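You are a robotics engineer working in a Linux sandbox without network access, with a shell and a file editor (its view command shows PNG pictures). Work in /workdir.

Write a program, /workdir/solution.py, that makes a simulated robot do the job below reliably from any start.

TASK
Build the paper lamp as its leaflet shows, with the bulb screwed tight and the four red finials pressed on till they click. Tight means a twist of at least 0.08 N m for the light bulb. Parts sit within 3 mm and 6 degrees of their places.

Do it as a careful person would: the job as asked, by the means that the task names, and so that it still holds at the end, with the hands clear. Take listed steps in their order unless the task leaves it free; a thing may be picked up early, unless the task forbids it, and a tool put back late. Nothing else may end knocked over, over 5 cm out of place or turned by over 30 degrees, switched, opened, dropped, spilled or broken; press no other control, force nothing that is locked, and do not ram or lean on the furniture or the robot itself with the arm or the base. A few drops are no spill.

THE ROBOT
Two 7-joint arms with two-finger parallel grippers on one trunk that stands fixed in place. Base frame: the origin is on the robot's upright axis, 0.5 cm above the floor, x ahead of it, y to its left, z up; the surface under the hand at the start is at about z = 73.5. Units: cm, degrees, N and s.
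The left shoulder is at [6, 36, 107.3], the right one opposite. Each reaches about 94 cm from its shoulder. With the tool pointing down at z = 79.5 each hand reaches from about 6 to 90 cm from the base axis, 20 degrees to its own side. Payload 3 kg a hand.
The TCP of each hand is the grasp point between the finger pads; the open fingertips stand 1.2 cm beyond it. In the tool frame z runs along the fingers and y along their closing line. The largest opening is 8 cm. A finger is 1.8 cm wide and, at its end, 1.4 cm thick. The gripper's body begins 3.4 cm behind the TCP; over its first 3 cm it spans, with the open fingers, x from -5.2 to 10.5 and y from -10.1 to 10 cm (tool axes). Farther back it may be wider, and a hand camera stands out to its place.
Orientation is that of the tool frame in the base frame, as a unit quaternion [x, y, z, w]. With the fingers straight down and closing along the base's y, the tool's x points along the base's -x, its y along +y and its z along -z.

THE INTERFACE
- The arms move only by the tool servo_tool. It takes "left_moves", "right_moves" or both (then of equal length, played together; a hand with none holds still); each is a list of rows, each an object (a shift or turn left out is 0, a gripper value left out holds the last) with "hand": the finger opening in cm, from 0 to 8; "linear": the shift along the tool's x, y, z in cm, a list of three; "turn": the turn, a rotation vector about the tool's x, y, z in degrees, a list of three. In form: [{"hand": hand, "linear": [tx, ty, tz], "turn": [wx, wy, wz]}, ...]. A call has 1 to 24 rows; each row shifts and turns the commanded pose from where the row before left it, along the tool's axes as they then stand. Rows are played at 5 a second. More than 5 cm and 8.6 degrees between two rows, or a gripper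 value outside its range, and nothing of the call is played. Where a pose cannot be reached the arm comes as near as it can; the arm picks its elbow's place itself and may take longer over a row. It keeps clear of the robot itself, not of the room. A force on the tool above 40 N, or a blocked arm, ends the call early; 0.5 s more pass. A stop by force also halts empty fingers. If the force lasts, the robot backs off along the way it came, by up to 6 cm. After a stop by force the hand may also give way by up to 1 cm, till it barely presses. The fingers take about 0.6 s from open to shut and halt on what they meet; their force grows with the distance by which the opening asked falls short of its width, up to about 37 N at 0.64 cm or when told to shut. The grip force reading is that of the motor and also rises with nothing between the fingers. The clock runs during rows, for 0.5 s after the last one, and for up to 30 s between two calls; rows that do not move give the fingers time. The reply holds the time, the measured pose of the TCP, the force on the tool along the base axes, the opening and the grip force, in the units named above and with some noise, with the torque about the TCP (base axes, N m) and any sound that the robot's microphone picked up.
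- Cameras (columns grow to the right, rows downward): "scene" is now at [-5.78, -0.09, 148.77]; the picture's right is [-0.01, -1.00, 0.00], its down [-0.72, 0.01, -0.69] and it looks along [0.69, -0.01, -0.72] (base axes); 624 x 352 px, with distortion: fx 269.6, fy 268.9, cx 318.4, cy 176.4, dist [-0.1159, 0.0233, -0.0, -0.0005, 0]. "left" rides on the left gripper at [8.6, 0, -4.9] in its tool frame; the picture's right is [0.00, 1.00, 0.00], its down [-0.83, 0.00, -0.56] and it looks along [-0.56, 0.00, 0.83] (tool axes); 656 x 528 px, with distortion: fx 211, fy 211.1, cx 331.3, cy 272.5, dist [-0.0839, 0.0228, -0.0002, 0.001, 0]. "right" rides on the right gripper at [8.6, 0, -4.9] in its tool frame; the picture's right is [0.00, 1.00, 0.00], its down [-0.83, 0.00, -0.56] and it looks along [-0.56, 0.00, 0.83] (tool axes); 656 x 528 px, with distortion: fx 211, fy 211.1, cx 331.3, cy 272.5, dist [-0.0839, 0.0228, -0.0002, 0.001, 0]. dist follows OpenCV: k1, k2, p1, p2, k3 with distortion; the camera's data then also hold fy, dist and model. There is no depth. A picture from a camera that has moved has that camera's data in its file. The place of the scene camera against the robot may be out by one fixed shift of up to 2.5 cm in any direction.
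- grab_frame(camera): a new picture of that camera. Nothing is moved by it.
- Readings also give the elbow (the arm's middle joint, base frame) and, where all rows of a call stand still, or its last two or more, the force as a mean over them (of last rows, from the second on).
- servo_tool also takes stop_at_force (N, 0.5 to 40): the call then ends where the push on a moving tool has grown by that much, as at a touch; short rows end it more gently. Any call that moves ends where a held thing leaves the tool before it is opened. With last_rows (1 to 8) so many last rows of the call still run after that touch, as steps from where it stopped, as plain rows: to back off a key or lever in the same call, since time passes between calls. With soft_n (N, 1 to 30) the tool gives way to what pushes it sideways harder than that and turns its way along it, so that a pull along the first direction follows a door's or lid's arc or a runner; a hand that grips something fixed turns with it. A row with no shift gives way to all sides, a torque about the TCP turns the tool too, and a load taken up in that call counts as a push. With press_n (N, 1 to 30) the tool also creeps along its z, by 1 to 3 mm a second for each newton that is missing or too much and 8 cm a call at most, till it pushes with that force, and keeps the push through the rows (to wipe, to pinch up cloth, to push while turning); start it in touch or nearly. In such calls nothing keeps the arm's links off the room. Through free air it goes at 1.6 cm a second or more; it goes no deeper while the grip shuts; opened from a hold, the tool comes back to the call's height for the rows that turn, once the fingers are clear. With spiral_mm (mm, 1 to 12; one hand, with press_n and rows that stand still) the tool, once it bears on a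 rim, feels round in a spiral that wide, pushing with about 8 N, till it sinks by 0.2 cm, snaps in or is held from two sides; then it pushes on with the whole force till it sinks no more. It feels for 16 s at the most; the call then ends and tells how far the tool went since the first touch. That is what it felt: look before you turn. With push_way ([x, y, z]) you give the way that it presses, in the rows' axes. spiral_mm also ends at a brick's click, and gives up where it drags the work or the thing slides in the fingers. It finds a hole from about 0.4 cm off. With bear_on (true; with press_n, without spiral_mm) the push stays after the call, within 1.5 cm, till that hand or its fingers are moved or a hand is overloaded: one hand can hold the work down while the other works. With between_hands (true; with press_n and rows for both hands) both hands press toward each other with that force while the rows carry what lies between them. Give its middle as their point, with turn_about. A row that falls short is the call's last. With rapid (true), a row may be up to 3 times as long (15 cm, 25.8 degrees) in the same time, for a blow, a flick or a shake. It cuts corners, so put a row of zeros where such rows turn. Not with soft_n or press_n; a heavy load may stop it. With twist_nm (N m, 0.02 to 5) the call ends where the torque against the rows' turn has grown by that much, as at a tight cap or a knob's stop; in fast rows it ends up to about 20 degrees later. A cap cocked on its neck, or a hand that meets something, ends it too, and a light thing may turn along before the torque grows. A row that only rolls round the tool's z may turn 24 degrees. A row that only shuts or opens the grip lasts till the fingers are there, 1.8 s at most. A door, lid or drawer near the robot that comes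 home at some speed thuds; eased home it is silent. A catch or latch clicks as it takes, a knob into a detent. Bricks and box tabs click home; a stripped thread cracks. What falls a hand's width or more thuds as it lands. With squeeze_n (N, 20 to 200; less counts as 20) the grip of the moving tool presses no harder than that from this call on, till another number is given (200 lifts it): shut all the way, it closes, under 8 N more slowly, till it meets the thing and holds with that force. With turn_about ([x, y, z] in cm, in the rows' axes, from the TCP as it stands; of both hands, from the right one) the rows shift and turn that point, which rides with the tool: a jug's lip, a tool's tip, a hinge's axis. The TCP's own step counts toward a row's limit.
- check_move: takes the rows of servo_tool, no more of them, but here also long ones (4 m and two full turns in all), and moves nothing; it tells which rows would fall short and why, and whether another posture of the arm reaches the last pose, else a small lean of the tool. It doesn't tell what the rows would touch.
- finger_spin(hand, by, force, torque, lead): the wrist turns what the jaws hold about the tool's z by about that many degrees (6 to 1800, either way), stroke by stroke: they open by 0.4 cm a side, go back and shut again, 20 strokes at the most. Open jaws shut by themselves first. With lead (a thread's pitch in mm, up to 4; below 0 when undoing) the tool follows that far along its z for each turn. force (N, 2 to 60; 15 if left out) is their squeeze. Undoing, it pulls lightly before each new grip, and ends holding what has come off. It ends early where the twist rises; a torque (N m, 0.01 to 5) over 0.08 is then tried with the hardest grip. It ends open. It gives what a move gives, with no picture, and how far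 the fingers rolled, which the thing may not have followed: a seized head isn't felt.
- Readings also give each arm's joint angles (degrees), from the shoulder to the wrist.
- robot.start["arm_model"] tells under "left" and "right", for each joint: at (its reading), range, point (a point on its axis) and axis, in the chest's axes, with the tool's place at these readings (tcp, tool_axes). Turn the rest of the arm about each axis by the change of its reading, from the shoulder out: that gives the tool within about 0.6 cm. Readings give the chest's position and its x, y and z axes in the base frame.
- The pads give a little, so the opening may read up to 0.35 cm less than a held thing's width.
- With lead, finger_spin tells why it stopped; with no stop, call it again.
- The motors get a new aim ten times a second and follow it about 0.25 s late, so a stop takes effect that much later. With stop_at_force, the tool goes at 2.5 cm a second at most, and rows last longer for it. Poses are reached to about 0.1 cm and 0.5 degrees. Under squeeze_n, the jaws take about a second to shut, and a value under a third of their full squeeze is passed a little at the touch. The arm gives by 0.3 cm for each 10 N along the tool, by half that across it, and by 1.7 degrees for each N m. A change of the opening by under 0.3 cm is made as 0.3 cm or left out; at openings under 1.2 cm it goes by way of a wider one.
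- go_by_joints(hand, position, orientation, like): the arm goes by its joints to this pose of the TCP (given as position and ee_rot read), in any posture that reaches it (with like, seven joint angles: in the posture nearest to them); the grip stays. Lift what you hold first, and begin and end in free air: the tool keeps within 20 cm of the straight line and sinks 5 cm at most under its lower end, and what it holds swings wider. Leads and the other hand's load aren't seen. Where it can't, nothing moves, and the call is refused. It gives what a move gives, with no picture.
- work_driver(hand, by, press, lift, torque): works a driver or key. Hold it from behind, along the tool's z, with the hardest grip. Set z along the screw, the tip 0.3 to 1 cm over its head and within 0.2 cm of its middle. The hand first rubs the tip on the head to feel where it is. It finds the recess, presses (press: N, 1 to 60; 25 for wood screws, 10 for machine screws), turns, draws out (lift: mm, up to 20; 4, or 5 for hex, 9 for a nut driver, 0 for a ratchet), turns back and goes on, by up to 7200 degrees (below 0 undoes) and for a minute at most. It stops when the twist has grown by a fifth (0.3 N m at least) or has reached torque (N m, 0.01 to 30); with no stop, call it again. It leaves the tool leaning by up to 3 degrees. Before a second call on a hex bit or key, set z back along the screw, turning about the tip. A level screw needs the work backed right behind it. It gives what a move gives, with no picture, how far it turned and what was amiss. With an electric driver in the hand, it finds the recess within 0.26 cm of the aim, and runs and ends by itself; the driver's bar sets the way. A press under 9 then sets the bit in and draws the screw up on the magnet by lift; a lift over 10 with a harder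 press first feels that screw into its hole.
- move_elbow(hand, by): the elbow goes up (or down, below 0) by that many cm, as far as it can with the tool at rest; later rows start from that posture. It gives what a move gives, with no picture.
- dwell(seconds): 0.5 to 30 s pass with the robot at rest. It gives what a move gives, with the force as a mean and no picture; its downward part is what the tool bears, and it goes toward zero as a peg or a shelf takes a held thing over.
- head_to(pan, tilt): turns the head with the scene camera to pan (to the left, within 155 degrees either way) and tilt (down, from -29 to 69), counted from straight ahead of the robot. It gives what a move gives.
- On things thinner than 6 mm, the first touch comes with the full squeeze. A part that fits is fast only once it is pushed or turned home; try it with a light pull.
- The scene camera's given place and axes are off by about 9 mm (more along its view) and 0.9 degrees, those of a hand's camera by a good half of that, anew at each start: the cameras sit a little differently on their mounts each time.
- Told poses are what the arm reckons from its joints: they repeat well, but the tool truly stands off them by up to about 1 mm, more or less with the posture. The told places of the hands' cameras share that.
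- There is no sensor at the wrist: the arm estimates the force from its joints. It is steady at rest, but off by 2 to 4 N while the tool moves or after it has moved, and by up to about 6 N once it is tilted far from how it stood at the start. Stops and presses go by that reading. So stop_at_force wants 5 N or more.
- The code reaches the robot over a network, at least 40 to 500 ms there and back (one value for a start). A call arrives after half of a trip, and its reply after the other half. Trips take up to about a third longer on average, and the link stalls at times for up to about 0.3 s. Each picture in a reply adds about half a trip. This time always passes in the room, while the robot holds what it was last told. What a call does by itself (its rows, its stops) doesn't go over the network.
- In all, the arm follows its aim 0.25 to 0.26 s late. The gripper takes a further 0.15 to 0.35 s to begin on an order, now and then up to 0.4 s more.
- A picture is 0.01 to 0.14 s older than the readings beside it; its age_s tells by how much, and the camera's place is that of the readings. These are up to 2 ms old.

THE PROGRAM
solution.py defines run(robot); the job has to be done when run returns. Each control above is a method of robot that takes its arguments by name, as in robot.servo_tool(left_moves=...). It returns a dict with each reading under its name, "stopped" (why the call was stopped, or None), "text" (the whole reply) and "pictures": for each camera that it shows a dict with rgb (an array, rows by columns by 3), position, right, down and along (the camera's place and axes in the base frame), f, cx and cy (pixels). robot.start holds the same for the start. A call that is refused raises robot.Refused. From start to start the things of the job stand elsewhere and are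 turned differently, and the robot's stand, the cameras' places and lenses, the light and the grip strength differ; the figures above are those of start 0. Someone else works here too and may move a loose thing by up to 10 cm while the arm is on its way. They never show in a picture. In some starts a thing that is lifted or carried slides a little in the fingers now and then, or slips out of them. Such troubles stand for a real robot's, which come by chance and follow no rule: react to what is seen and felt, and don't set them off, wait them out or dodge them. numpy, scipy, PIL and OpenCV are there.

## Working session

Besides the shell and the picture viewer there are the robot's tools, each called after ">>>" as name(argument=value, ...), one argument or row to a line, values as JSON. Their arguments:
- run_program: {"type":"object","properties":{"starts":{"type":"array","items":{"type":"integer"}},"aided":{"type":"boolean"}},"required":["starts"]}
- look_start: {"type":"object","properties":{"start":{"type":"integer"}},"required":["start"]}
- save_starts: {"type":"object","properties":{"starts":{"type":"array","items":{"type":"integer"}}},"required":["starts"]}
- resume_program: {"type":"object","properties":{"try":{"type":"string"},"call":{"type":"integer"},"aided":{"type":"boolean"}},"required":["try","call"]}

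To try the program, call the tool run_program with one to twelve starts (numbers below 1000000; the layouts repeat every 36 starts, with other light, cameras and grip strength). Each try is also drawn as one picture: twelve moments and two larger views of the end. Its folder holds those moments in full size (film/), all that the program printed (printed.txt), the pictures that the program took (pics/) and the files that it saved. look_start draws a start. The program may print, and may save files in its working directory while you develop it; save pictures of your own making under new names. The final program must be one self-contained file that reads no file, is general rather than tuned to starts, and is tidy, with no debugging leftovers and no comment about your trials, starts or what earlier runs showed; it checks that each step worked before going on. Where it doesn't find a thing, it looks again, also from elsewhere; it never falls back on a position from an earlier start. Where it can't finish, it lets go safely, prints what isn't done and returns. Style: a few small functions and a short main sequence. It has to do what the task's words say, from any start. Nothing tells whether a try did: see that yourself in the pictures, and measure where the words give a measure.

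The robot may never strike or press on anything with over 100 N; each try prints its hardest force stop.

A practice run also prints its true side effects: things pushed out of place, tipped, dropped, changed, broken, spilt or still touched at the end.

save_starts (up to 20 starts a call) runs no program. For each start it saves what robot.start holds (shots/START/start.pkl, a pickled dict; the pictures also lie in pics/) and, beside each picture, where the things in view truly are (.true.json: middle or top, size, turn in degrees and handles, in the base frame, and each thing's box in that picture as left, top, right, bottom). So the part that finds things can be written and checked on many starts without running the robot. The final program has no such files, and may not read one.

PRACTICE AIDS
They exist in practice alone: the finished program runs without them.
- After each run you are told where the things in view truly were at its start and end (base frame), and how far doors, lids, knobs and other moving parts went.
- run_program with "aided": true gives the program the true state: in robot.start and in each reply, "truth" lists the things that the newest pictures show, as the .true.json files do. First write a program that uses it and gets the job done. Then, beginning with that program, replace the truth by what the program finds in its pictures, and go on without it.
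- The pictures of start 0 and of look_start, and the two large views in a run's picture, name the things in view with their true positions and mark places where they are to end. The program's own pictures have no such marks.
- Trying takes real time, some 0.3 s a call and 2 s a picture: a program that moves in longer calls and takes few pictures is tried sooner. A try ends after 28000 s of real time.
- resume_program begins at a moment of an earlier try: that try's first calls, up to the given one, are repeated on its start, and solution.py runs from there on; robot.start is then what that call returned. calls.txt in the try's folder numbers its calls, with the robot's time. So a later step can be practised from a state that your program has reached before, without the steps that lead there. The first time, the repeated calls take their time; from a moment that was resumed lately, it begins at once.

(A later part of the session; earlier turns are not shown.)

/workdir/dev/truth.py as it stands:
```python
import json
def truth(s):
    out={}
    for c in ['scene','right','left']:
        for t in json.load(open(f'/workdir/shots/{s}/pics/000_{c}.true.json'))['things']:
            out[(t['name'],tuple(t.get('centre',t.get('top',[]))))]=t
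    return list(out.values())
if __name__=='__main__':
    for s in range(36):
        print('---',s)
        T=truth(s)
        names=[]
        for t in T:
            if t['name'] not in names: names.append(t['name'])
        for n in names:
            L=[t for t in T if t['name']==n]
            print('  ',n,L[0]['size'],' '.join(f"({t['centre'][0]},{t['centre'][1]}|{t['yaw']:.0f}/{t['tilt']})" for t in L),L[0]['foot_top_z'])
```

View /workdir/dev/m.png

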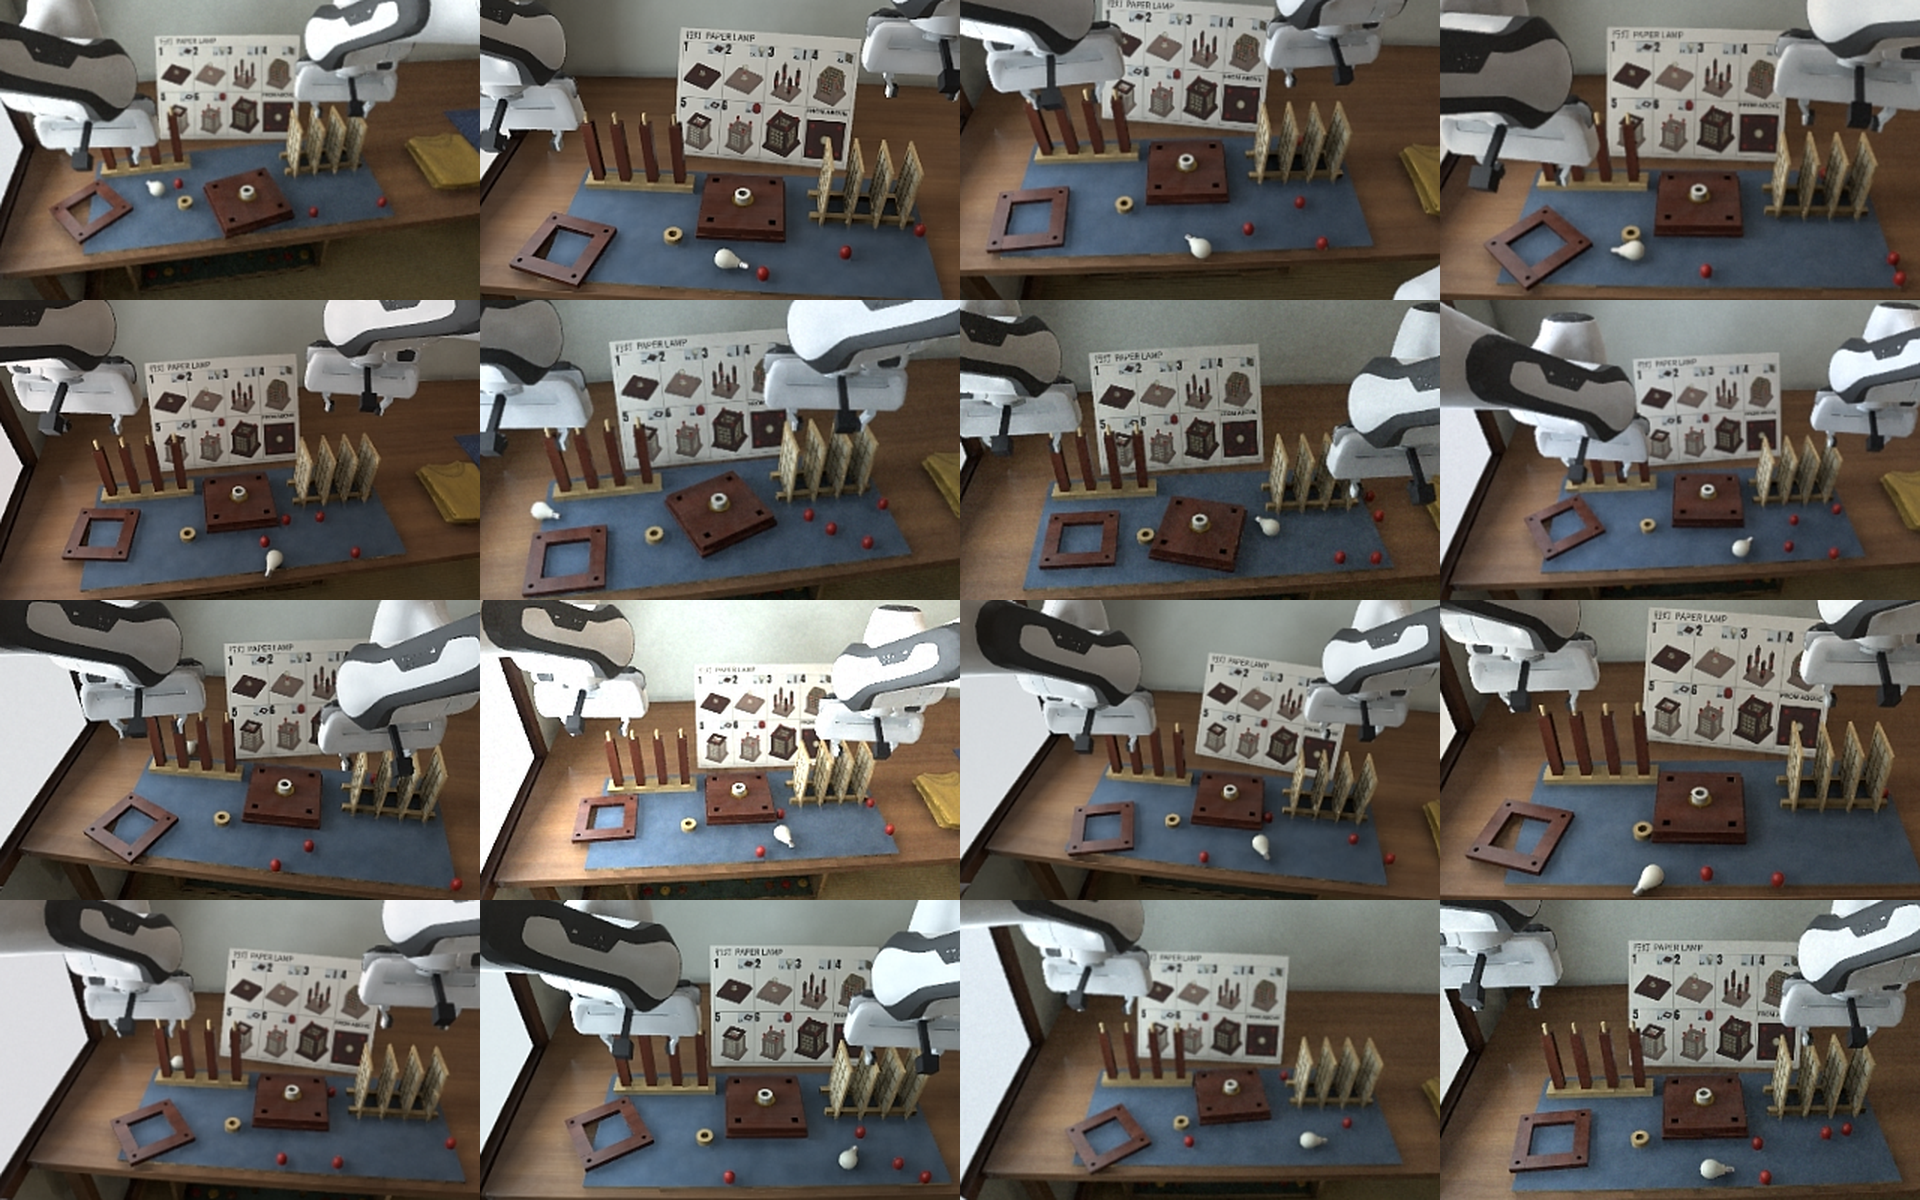

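View /workdir/dev/z.png

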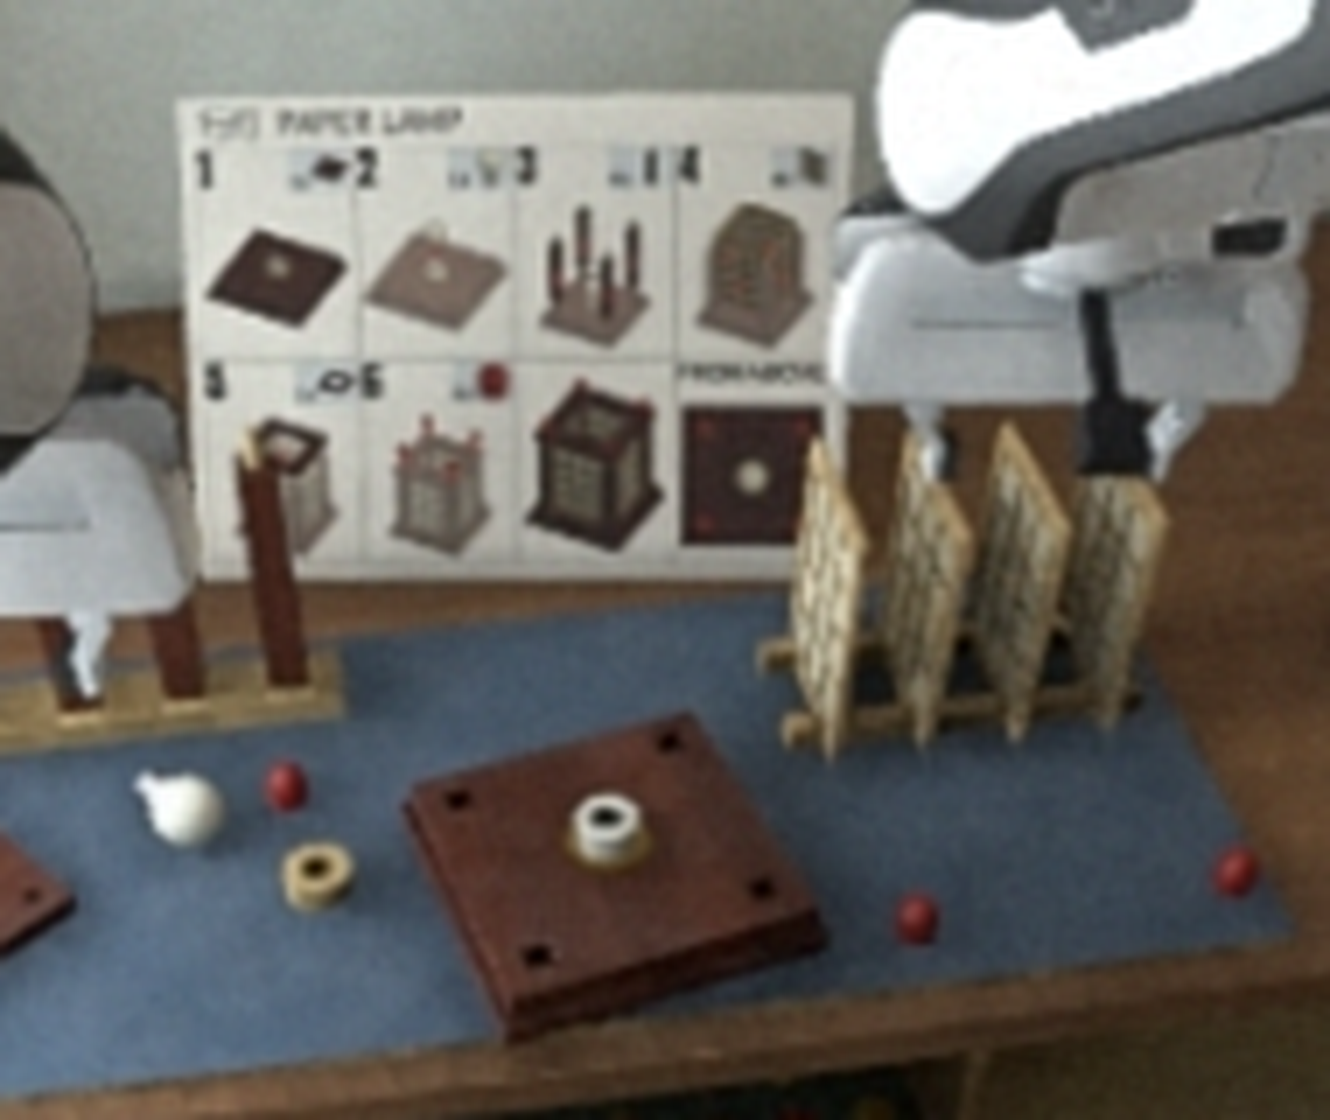

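```bash
cd /workdir && cat > dev/lay.py <<'E'
import sys,pickle; sys.path.insert(0,'dev')
from truth import truth
import numpy as np
import matplotlib
E
python3 dev/lay.py; cat > dev/lay.py <<'E'
import sys,pickle; sys.path.insert(0,'dev')
from truth import truth
import numpy as np, cv2
W=np.full((6*260,6*360,3),255,np.uint8)
for s in range(36):
    T=truth(s)
    b=[t for t in T if 'board' in t['name']][0]
    a=np.radians(b['yaw']+90); R=np.array([[np.cos(a),np.sin(a)],[-np.sin(a),np.cos(a)]])
    o=f"{s} B({b['centre'][0]},{b['centre'][1]},{b['yaw']+90:.0f}) "
    for n,k in [('lamp plinth','P'),('top frame','F'),('light bulb','L'),('red finial','r'),('paper lamp leaflet','leaf')]:
        for t in T:
            if t['name']==n:
                p=R@(np.array(t['centre'][:2])-b['centre'][:2])
                o+=f"{k}({p[0]:.0f},{p[1]:.0f}"+(f"|{(t['yaw']-b['yaw']-90)%360:.0f}" if k!='r' else '')+(f"/{t['tilt']}" if t['tilt'] else '')+") "
    print(o, {t['name'] for t in T}-{'lamp plinth','top frame','light bulb','red finial','paper lamp leaflet','blue work board','grooved post','paper panel'})
    im=np.full((260,360,3),255,np.uint8)
    def px(p): return (int(180-p[1]*2.8),int(260-(p[0]-20)*2.8))
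    for t in sorted(T,key=lambda t:-t['size'][0]):
        a=np.radians(t['yaw']);R=np.array([[np.cos(a),-np.sin(a)],[np.sin(a),np.cos(a)]])
        c=[px(np.array(t['centre'][:2])+R@(np.array(t['size'][:2])*q/2)) for q in [(1,1),(1,-1),(-1,-1),(-1,1)]]
        col={'red finial':(0,0,255),'light bulb':(0,160,0)}.get(t['name'],(0,0,0))
        cv2.polylines(im,[np.array(c)],True,col,2 if col!=(0,0,0) else 1)
    cv2.putText(im,str(s),(2,15),0,.6,(0,0,0))
    W[s//6*260:s//6*260+260,s%6*360:s%6*360+360]=im
cv2.imwrite('dev/m.png',W)
E
python3 dev/lay.py; pip list 2>/dev/null | head -50; free -g; which gcc g++
```

```text
0 B(71.8,3.0,8) P(-7,-2|193) F(-3,38|308) L(2,21|74/77) r(2,15) r(-13,-18) r(-13,-36) r(13,-18)  set()
1 B(65.8,3.6,0) P(4,0|270) F(-9,35|256) L(-11,1|260/76) r(-0,-37) r(-14,-5) r(-7,-21) r(14,-30)  set()
2 B(56.7,-8.4,-7) P(4,-0|270) F(-8,33|5) L(-16,-2|35/77) r(-12,-13) r(-16,-27) r(-6,-24) r(14,-28)  set()
3 B(67.0,12.4,8) P(4,0|270) F(-8,32|47) L(-10,14|81/76) r(-16,-38) r(-11,-38) r(-14,-1)  set()
4 B(57.2,8.8,14) P(4,0|270) F(-2,34|171) L(-16,-5|175/67) r(-4,-11) r(-16,-25) r(-10,-5) r(-4,-20)  set()
5 B(64.6,5.4,10) P(-1,-1|292) F(-9,31|180) L(5,37|290/77) r(-9,-23) r(-4,-19) r(-14,-29) r(-3,-37)  set()
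6 B(72.2,-6.6,0) P(-5,2|343) F(-4,28|270) L(-4,-13|349/77) r(-15,-34) r(-2,-40) r(5,-40) r(-14,-27)  set()
7 B(64.5,5.6,9) P(3,-2|87) F(-4,34|33) L(-13,-9|358/77) r(-13,-20) r(-2,-35) r(-16,-30) r(-5,-23)  set()
8 B(59.6,-14.4,-14) P(4,-0|270) F(-10,34|154) L(21,28|75/76) r(-16,-0) r(-10,-7) r(14,-22) r(-16,-38)  set()
9 B(71.7,0.1,6) P(4,-0|270) F(-1,35|273) L(-11,-10|209/76) r(-15,-4) r(0,-36) r(-10,-38) r(-3,-10)  set()
10 B(61.5,2.2,-4) P(4,-0|270) F(-9,31|16) L(-11,-9|167/77) r(-15,4) r(-1,-10) r(-5,-31) r(-9,-40)  set()
11 B(63.2,-6.0,-1) P(1,2|89) F(-6,37|75) L(-17,12|104/67) r(-17,-11) r(-15,1) leaf(32,-6|260)  set()
12 B(68.7,-6.0,-3) P(4,0|270) F(-8,32|305) L(18,32|67/63) r(9,-10) r(-14,-10) r(-14,2) r(-7,-37)  set()
13 B(59.5,-4.8,3) P(4,-0|270) F(-3,35|300) L(-11,-17|328/76) r(-15,8) r(-4,-21) r(-16,-32) r(-12,-27)  set()
14 B(65.3,7.7,9) P(4,1|277) F(-9,31|126) L(-11,-18|278/76) r(13,-14) r(-11,11) r(-5,-27) r(6,-35)  set()
15 B(65.1,-0.9,1) P(4,0|270) F(-4,32|185) L(-14,-2|235/77) r(-16,-11) r(-5,-25) r(-7,-11) r(-4,-30)  set()
16 B(58.9,-11.6,-12) P(4,-0|270) F(-11,27|191) L(-12,-2|295/76) r(14,-3) r(-16,-24) r(-9,-34) r(-12,-9)  set()
17 B(65.0,8.3,9) P(0,-2|167) F(-9,34|118) L(3,16|97/77) r(-16,15) r(-15,0) r(-1,-37)  set()
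18 B(63.2,8.5,5) P(5,2|88) F(-9,37|339) L(-9,19|202/77) r(-12,-13) r(-15,6) r(-5,-25) leaf(30,-10|273)  set()
19 B(61.8,12.7,10) P(5,-3|0) F(-9,34|50) L(5,10|183/76) r(-6,9) r(-4,-34) r(-15,-5) r(-0,-43)  set()
20 B(68.1,20.1,13) P(4,-0|270) F(-9,35|12) L(-12,20|267/77) r(-16,-24) r(-14,1) r(-6,-24) r(-4,-34)  set()
21 B(73.7,-5.1,1) P(-4,0|98) F(-3,35|255) L(-5,-13|124/77) r(-9,-31) r(-1,-35) r(-14,-33) r(-9,-36)  set()
               total        used        free      shared  buff/cache   available
Mem:               3           0           3           0           0           3
Swap:              0           0           0Traceback (most recent call last):
  File "/workdir/dev/lay.py", line 4, in <module>
    import matplotlib
ModuleNotFoundError: No module named 'matplotlib'
Traceback (most recent call last):
  File "/workdir/dev/lay.py", line 7, in <module>
    b=[t for t in T if 'board' in t['name']][0]
      ~~~~~~~~~~~~~~~~~~~~~~~~~~~~~~~~~~~~~~^^^
IndexError: list index out of range
which: no gcc in (/usr/local/sbin:/usr/local/bin:/usr/sbin:/usr/bin:/sbin:/bin)
which: no g++ in (/usr/local/sbin:/usr/local/bin:/usr/sbin:/usr/bin:/sbin:/bin)
```

View /workdir/dev/m.png

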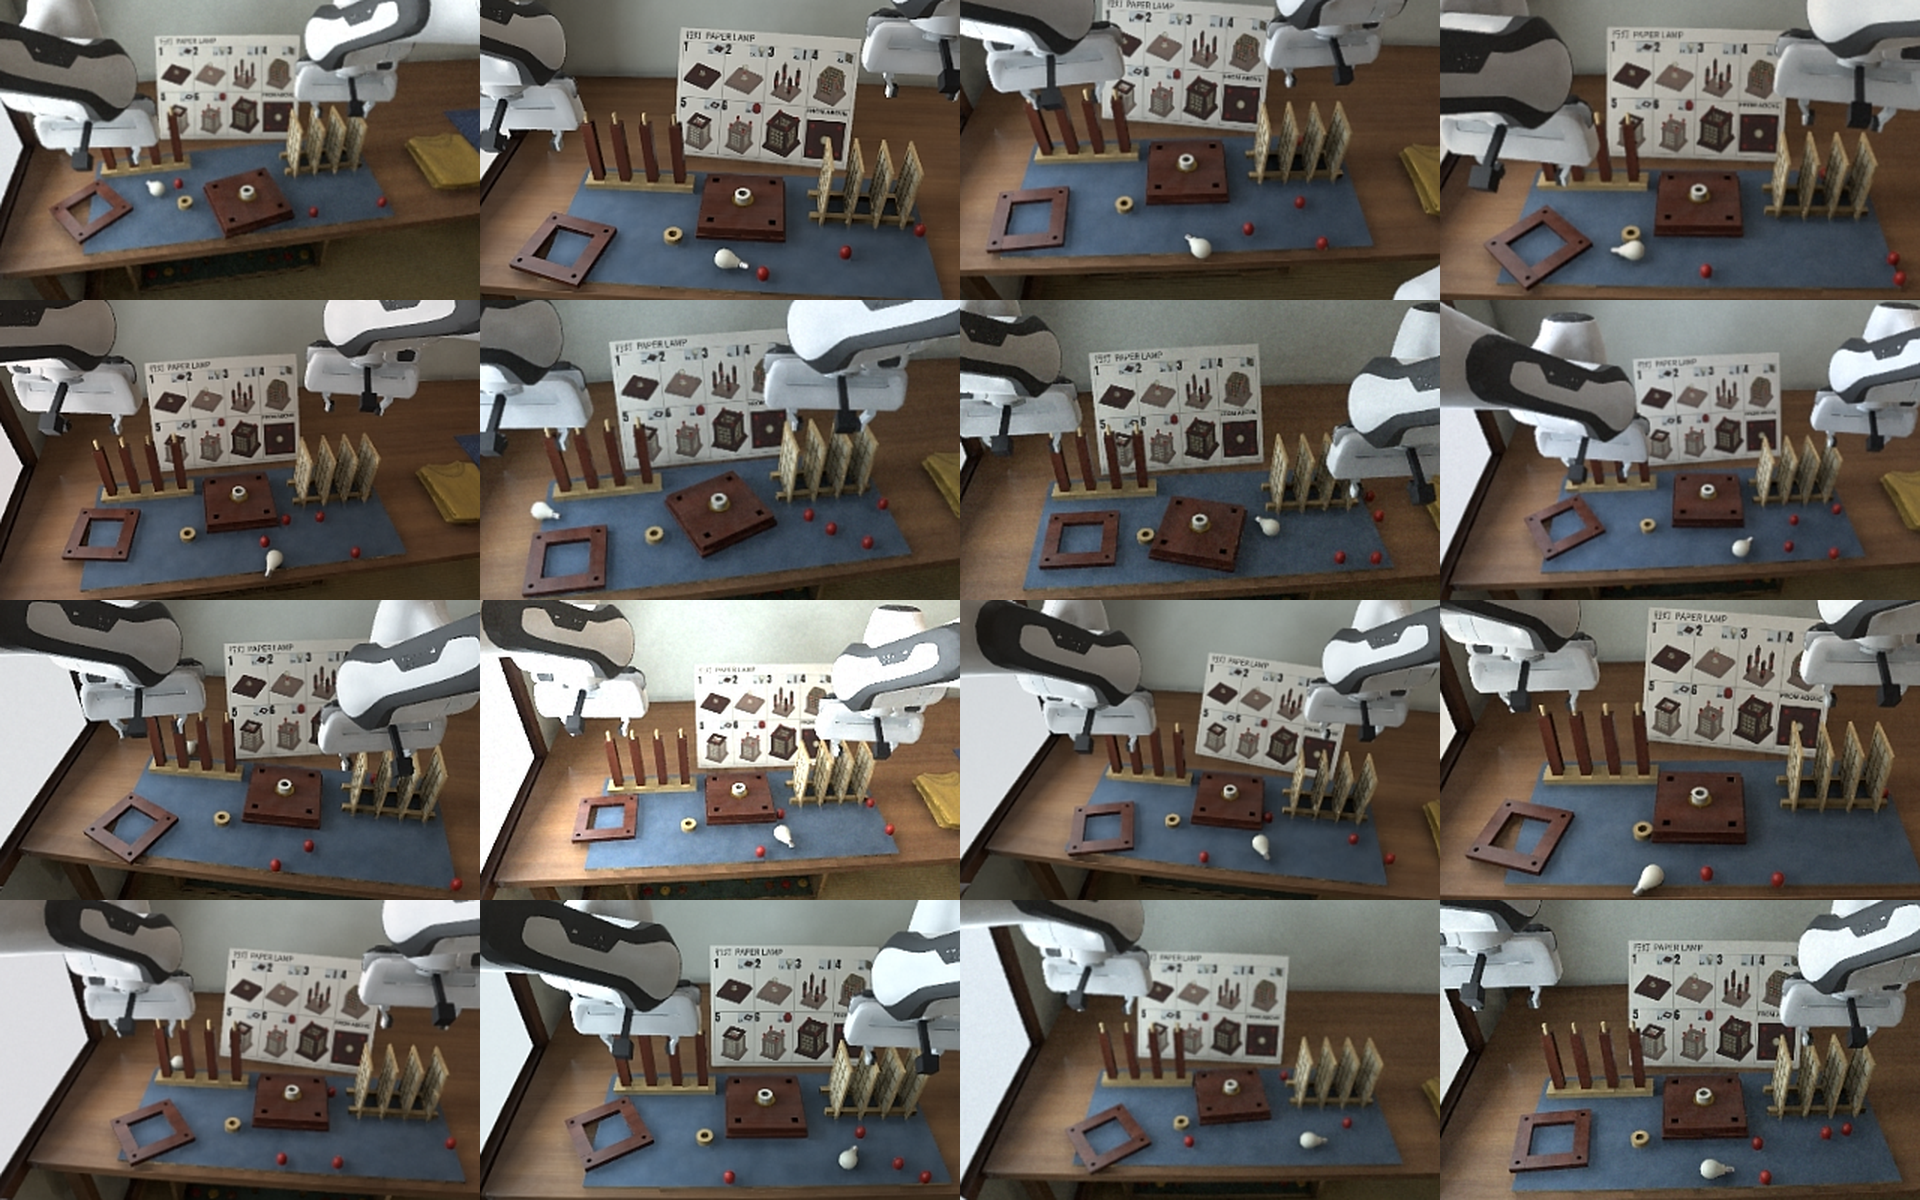

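>>> look_start(
  start=12,
)

```text
clock: 0.0
left_position: [64.05, 23.93, 102.86]
left_ee_rot: [0.0, 1.0, 0.0, 0.0]
left_contact_force: [0.0, 0.0, 0.0]
left_wrist_torque: [0.0, 0.0, 0.0]
left_grip_width: 7.99
left_grip_force: 0.0
left_joint angles: [6.8, 10.0, 5.2, 112.2, -1.1, 57.8, 12.5]
left_elbow: [19.42, 33.68, 137.0]
right_position: [55.22, -24.44, 111.22]
right_ee_rot: [0.0, 1.0, 0.0, 0.0]
right_contact_force: [0.0, 0.0, 0.0]
right_wrist_torque: [0.0, 0.0, 0.0]
right_grip_width: 7.99
right_grip_force: 0.1
right_joint angles: [7.4, -8.9, 5.6, 122.6, 0.9, 66.3, 12.5]
right_elbow: [9.08, -34.79, 139.79]
chest position: [0.02, 0.0, 107.3]
chest axes: [[1.0, 0.0, 0.0], [0.0, 1.0, 0.0], [0.0, 0.0, 1.0]]
head pan, tilt: [2.7, 42.3]
pictures: runs/003_start12/pics/000_scene.png, runs/003_start12/pics/000_right.png, runs/003_start12/pics/000_left.png
```

```bash
cd /workdir && python3 - <<'E'
s=open('dev/lay.py').read()
s=s.replace("b=[t for t in T if 'board' in t['name']][0]","""b=[t for t in T if 'board' in t['name']]
    if b: b=b[0]
    else:
        ps=sorted([t for t in T if 'post' in t['name']],key=lambda t:-t['centre'][1]); a=np.radians(ps[0]['yaw']+90)
        b=dict(yaw=ps[0]['yaw'],centre=list(np.round(np.array(ps[0]['centre'][:2])-np.array([[np.cos(a),-np.sin(a)],[np.sin(a),np.cos(a)]])@[11.5,33],1)))""")
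open('dev/lay.py','w').write(s)
E
python3 dev/lay.py | tail -14
```

```text
22 B(45.2,1.8,6) P(4,-0|270) F(-4,37|245) L(-12,6|150/76) r(-6,-34) r(-11,-9) r(-10,-5) r(-11,-26) leaf(32,1|259)  set()
23 B(58.8,6.9,5) P(-4,-2|358) F(-9,34|159) L(-5,10|18/76) r(-16,-21) r(-16,-7) r(-3,-40) leaf(28,6|271)  set()
24 B(71.3,-11.3,-1) P(4,-0|270) F(-7,33|14) L(-16,3|120/67) r(-12,7) r(-4,-16) r(5,-35) r(4,-12)  set()
25 B(61.9,10.4,12) P(4,-0|270) F(-3,38|248) L(-11,9|90/77) r(1,-37) r(-16,-8) r(-13,-5) r(-14,-11)  set()
26 B(56.7,0.1,0) P(-4,-2|89) F(-12,34|188) L(16,32|285/77) r(-5,-28) r(-4,-33) r(12,-8) r(-7,-40)  set()
27 B(65.2,-5.2,-9) P(3,-2|100) F(-5,26|21) L(-12,9|264/77) r(-15,-25) r(-13,3) r(-16,-12) r(-10,-8)  set()
28 B(57.6,7.8,13) P(-11,-0|355) F(-1,33|171) L(3,13|230/77) r(-7,-13) r(2,1) r(-5,-28)  set()
29 B(61.5,-4.8,-5) P(-10,0|84) F(-8,32|213) L(3,16|74/77) r(10,4) r(6,-36) r(-16,-31) leaf(28,-2|269)  set()
30 B(66.2,6.7,6) P(4,0|270) F(-8,34|52) L(1,14|345/77) r(-17,-18) r(-5,-32) r(-14,-32) r(-12,-39)  set()
31 B(56.8,-20.3,-14) P(4,0|270) F(-5,29|282) L(-15,0|152/76) r(-4,-33) r(3,-12) r(-14,-16) r(-15,-32)  set()
32 B(59.4,5.5,-6) P(4,0|270) F(-5,31|243) L(-15,-2|19/77) r(-15,-6) r(-9,-36) r(-13,-22) r(-14,-35)  set()
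33 B(55.6,-20.8,-14) P(4,2|355) F(-5,28|16) L(-11,3|322/77) r(4,-40) r(-5,-26) r(-16,-3) r(-4,-14)  set()
34 B(70.4,-7.9,0) P(-4,2|174) F(-2,30|8) L(-12,18|154/77) r(-16,-18) r(-16,-9) r(-1,-40)  set()
35 B(62.8,-0.4,-3) P(4,0|270) F(-6,38|137) L(-13,15|102/77) r(7,-37) r(-5,-24) r(-11,7) r(-14,-12)  set()
```

View /workdir/dev/m.png

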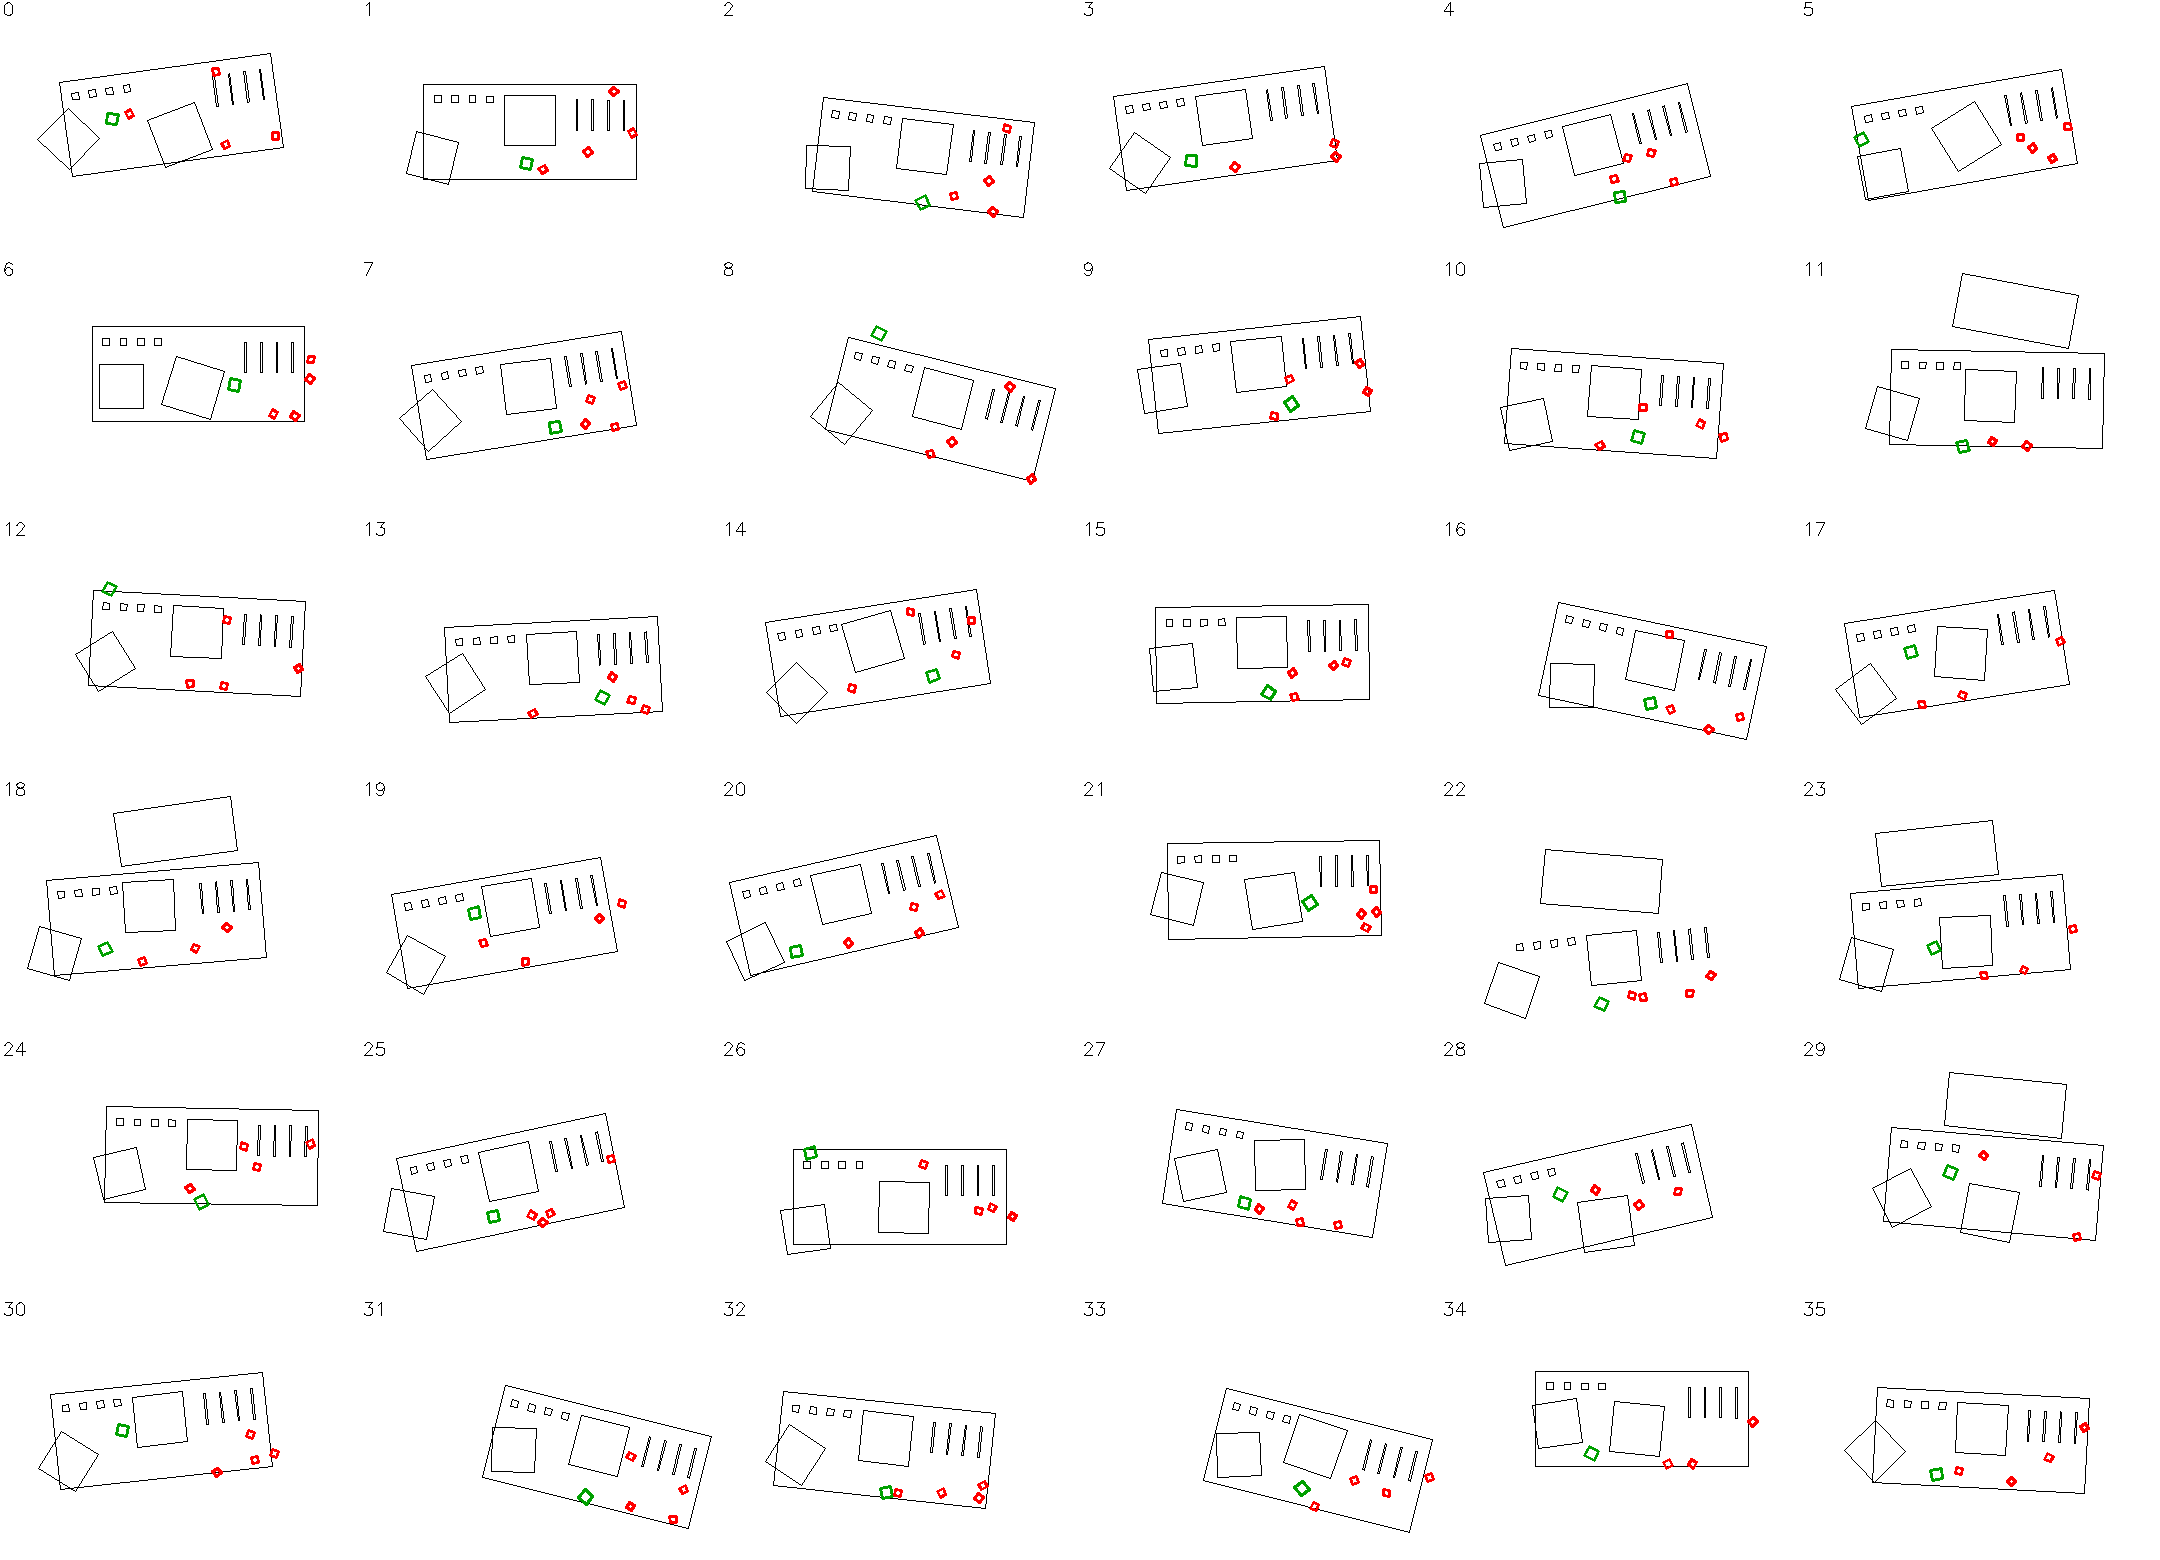

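View /workdir/runs/003_start12/pics/000_left.png

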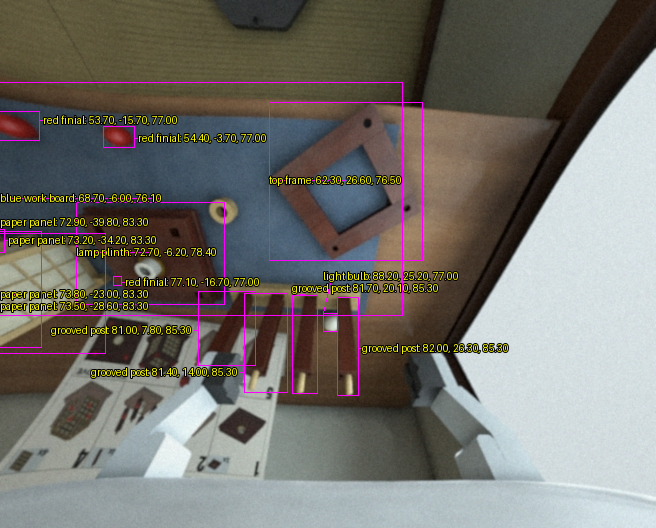

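```bash
cd /workdir && cat > dev/base0.py <<'E'
import numpy as np, cv2, pickle, time
from scipy.spatial.transform import Rotation as Rot
DOWN=np.diag([-1.,1.,-1.])
def rz(a): return Rot.from_euler('z',a,degrees=True).as_matrix()
def ry(a): return Rot.from_euler('y',a,degrees=True).as_matrix()
def rx(a): return Rot.from_euler('x',a,degrees=True).as_matrix()
class B:
    def __init__(s,robot): s.r=robot; s.st=dict(robot.start); s.pics=[]
    def up(s,rep): s.st.update(rep); return rep
    def pose(s,h): return np.array(s.st[h+'_position'],float),Rot.from_quat(s.st[h+'_ee_rot']).as_matrix()
    def go(s,h,p=None,R=None,grip=None,step=4.5,still=0,**kw):
        p0,R0=s.pose(h)
        p=p0 if p is None else np.array(p,float); R=R0 if R is None else R
        w=Rot.from_matrix(R0.T@R).as_rotvec(degrees=True)
        n=int(max(1,np.ceil(np.linalg.norm(p-p0)/step),np.ceil(np.linalg.norm(w)/8)))
        rows=[];Rc=R0
        for i in range(n):
            row=dict(linear=(Rc.T@(p-p0)/n).tolist(),turn=(w/n).tolist())
            if grip is not None: row['hand']=grip
            rows.append(row); Rc=Rc@Rot.from_rotvec(w/n,degrees=True).as_matrix()
        rows+=[{}]*still
        for i in range(0,len(rows),24):
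            rep=s.up(s.r.servo_tool(**{h+'_moves':rows[i:i+24]},**kw))
            if rep['stopped']: break
        p1,R1=s.pose(h)
        print('go',h,np.round(p,2),'err',np.round(p1-p,2),np.round(Rot.from_matrix(R1@R.T).as_rotvec(degrees=True),2),'F',s.st[h+'_contact_force'],'w',s.st[h+'_grip_width'],rep['stopped'],'t',rep['clock'],list(rep.get('pictures',{})))
        return rep
    def snap(s,c,tag=''):
        rep=s.r.grab_frame(camera=c)
        pic=rep['pictures'][c]
        s.pics.append(dict(tag=tag,cam=c,pic=pic,pose=s.pose(c) if c!='scene' else None,truth=rep.get('truth'),st={k:v for k,v in s.st.items() if k not in('pictures','truth')}))
        return rep
    def view(s,h,cam,R,tag=''):
        s.go(h,np.array(cam)-R@[8.6,0,-4.9],R,still=2); return s.snap(h,tag)
    def save(s): pickle.dump(s.pics,open('views.pkl','wb'))
def things(rep,n): return [t for t in rep['truth'] if n in t['name']]
E
cat dev/base0.py > solution.py; cat >> solution.py <<'E'
def run(robot):
    b=B(robot)
    print(robot.start.keys()); print(robot.start['truth'])
    P=np.array([69.8,3.6,75.7])
    t=time.time()
    r=b.go('right',[50,-35,105],DOWN); print(r['text'],r.keys())
    r=b.view('left',P+[-8,0,22],DOWN,'plinth'); print(r['text'],r.keys())
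    b.view('left',P+[-4,0,15],ry(10)@DOWN,'plinth')
    b.go('left',P+[0,0,30],DOWN)
    b.view('left',[73,27,104],DOWN,'posts')
    b.view('left',[76,27,104.5],ry(15)@DOWN,'posts')
    b.view('left',[77,40,104],rz(-90)@DOWN,'posts')
    b.view('left',[55,27,104],DOWN,'posts')
    b.view('left',[60,27,88],DOWN,'posts')
    b.view('left',[50,38,92],DOWN,'frame')
    b.view('left',[49,5,88.5],DOWN,'bulb')
    b.view('left',[56,17,87],DOWN,'ring')
    b.go('left',[50,35,105],DOWN)
    b.view('right',[55,-22,100],DOWN,'panels')
    b.view('right',[67,-19,99],DOWN,'panels')
    b.go('right',[70,-3,105],rz(-90)@DOWN)
    b.view('right',[71,5,92],rz(-90)@DOWN,'panels')
    b.go('right',[70,0,100],DOWN)
    b.view('right',[80,3,90],ry(-35)@DOWN,'leaflet')
    b.go('right',[60,-20,105],DOWN)
    b.snap('scene')
    b.save(); print(time.time()-t)
E
```

```text
(no output)
```

>>> run_program(
  starts=[1],
  aided=true,
)

```text
start 1: the program ran to its end; ended at 52 s after 35 calls; force stops 0; side effects: none; picture: runs/004_start1/film.png
truly, at the start (base frame, cm): lamp plinth middle [69.8, 3.6, 78.3], turned -90.0 degrees; grooved post middle [77.4, 36.5, 85.2], turned -90.0 degrees; grooved post middle [77.4, 30.3, 85.2], turned 0.0 degrees; grooved post middle [77.4, 24.1, 85.2], turned 0.0 degrees; grooved post middle [77.3, 17.9, 85.2], turned -90.0 degrees; paper panel middle [71.7, -13.2, 83.2], turned 180.0 degrees; paper panel middle [71.7, -18.8, 83.2], turned 180.0 degrees; paper panel middle [71.6, -24.4, 83.2], turned 180.0 degrees; paper panel middle [71.6, -30.0, 83.2], turned 180.0 degrees; top frame middle [56.4, 38.4, 76.4], turned -104.0 degrees; light bulb middle [54.4, 4.8, 77.2], turned -100.0 degrees; red finial middle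 [65.4, -33.1, 76.9], turned -62.0 degrees; red finial middle [52.3, -1.1, 76.9], turned -148.0 degrees; red finial middle [58.5, -17.1, 76.9], turned -54.0 degrees; red finial middle [80.2, -26.4, 76.9], turned 44.0 degrees; blue work board middle [65.8, 3.6, 76.0], turned -90.0 degrees
truly, at the end (base frame, cm): lamp plinth middle [69.8, 3.6, 78.3], turned -90.0 degrees; grooved post middle [77.4, 36.5, 85.2], turned -90.0 degrees; grooved post middle [77.4, 30.3, 85.2], turned 0.0 degrees; grooved post middle [77.4, 24.1, 85.2], turned 0.0 degrees; grooved post middle [77.3, 17.9, 85.2], turned -90.0 degrees; paper panel middle [71.7, -13.2, 83.2], turned 180.0 degrees; paper panel middle [71.7, -18.8, 83.2], turned 180.0 degrees; paper panel middle [71.6, -24.4, 83.2], turned 180.0 degrees; paper panel middle [71.6, -30.0, 83.2], turned 180.0 degrees; top frame middle [56.4, 38.4, 76.4], turned -104.0 degrees; light bulb middle [54.4, 4.8, 77.2], turned -100.0 degrees; red finial middle [65.4, -33.1, 76.9], turned -62.0 degrees; red finial middle [52.3, -1.1, 76.9], turned -148.0 degrees; red finial middle [58.5, -17.1, 76.9], turned -54.0 degrees; blue work board middle [65.8, 3.6, 76.0], turned -90.0 degrees
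', 'left_joint angles', 'left_elbow', 'right_position', 'right_ee_rot', 'right_contact_force', 'right_wrist_torque', 'right_grip_width', 'right_grip_force', 'right_joint angles', 'right_elbow', "right joints allow a turn about the tool's z of", 'chest position', 'chest axes', 'head pan, tilt', 'truth', 'pictures'])
go left [70.4  3.6 92.8] err [-0.05 -0.02  0.01] [0.   0.11 0.  ] F [-0.2, -0.7, 0.1] w 7.99 None t 4.4 []
taken dict_keys(['stopped', 'text', 'taken', 'truth', 'pictures'])
go left [73.42  3.6  84.38] err [0.08 0.07 0.04] [-0.01 -0.24 -0.11] F [0.5, 0.8, -0.1] w 7.99 None t 6.3 []
go left [ 69.8   3.6 105.7] err [-0.03 -0.09  0.02] [0.11 0.11 0.  ] F [1.0, -0.7, -0.9] w 7.99 None t 8.3 []
go left [81.6 27.  99.1] err [-0.02  0.03 -0.05] [0.11 0.23 0.  ] F [0.6, -0.6, 0.2] w 7.99 None t 10.8 []
go left [83.04 27.   97.54] err [-0.79  0.02  0.71] [ 0.01 -7.66  0.11] F [0.5, -1.2, 1.8] w 7.99 None t 12.5 []
go left [77.  31.4 99.1] err [ 0.05 -0.01  0.02] [-0.32 -0.16  0.16] F [0.5, -0.7, -1.5] w 7.99 None t 16.4 []
go left [63.6 27.  99.1] err [-0.05  0.12  0.06] [ 0.11  0.11 -0.23] F [1.2, 0.0, -0.7] w 7.99 None t 20.3 []
go left [68.6 27.  83.1] err [ 0.04 -0.03 -0.04] [0.11 0.23 0.23] F [-0.2, 0.2, -0.4] w 7.99 None t 22.5 []
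go left [58.6 38.  87.1] err [ 0.01  0.02 -0.05] [-0.11  0.   -0.23] F [0.2, -1.2, -0.1] w 7.99 None t 24.8 []
go left [57.6  5.  83.6] err [0.07 0.01 0.03] [0.   0.   0.23] F [2.2, -0.3, -0.4] w 7.99 None t 27.8 []
go left [64.6 17.  82.1] err [ 0.03 -0.02  0.05] [-0.11  0.   -0.34] F [0.9, -1.4, -0.9] w 7.99 None t 30.1 []
go left [ 50.  35. 105.] err [-0.15 -0.11 -0.13] [-0.23 -0.46  0.11] F [0.9, -0.1, -0.1] w 7.99 None t 32.8 []
go right [ 63.6 -22.   95.1] err [ 0.03 -0.01 -0.02] [0.   0.11 0.  ] F [-2.5, -0.7, 0.5] w 7.99 None t 34.9 []
go right [ 75.6 -19.   94.1] err [-0.04 -0.01  0.11] [ 0.   -0.23  0.  ] F [-2.5, -0.3, -3.0] w 7.99 None t 36.9 []
go right [ 70.  -3. 105.] err [ 0.01 -0.01 -0.06] [-0.24 -0.08 -0.16] F [-1.6, -1.1, -2.6] w 7.99 None t 40.4 []
go right [71.  -3.6 87.1] err [0.01 0.1  0.01] [ 0.32  0.16 -0.  ] F [-0.8, -1.0, -2.0] w 7.99 None t 42.3 []
go right [ 70.   0. 100.] err [-0.05  0.02  0.02] [0.11 0.   0.34] F [-1.7, -0.9, -1.5] w 7.99 None t 45.8 []
go right [89.86  3.   90.92] err [-3.91 -0.68  1.8 ] [0.11 6.65 0.03] F [-0.4, 0.8, -0.1] w 7.99 None t 48.0 []
go right [ 60. -20. 105.] err [-0.05  0.16  0.02] [-0.23 -0.11  0.  ] F [-0.9, -0.1, 1.6] w 7.99 None t 52.0 []
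30.49603509902954
```

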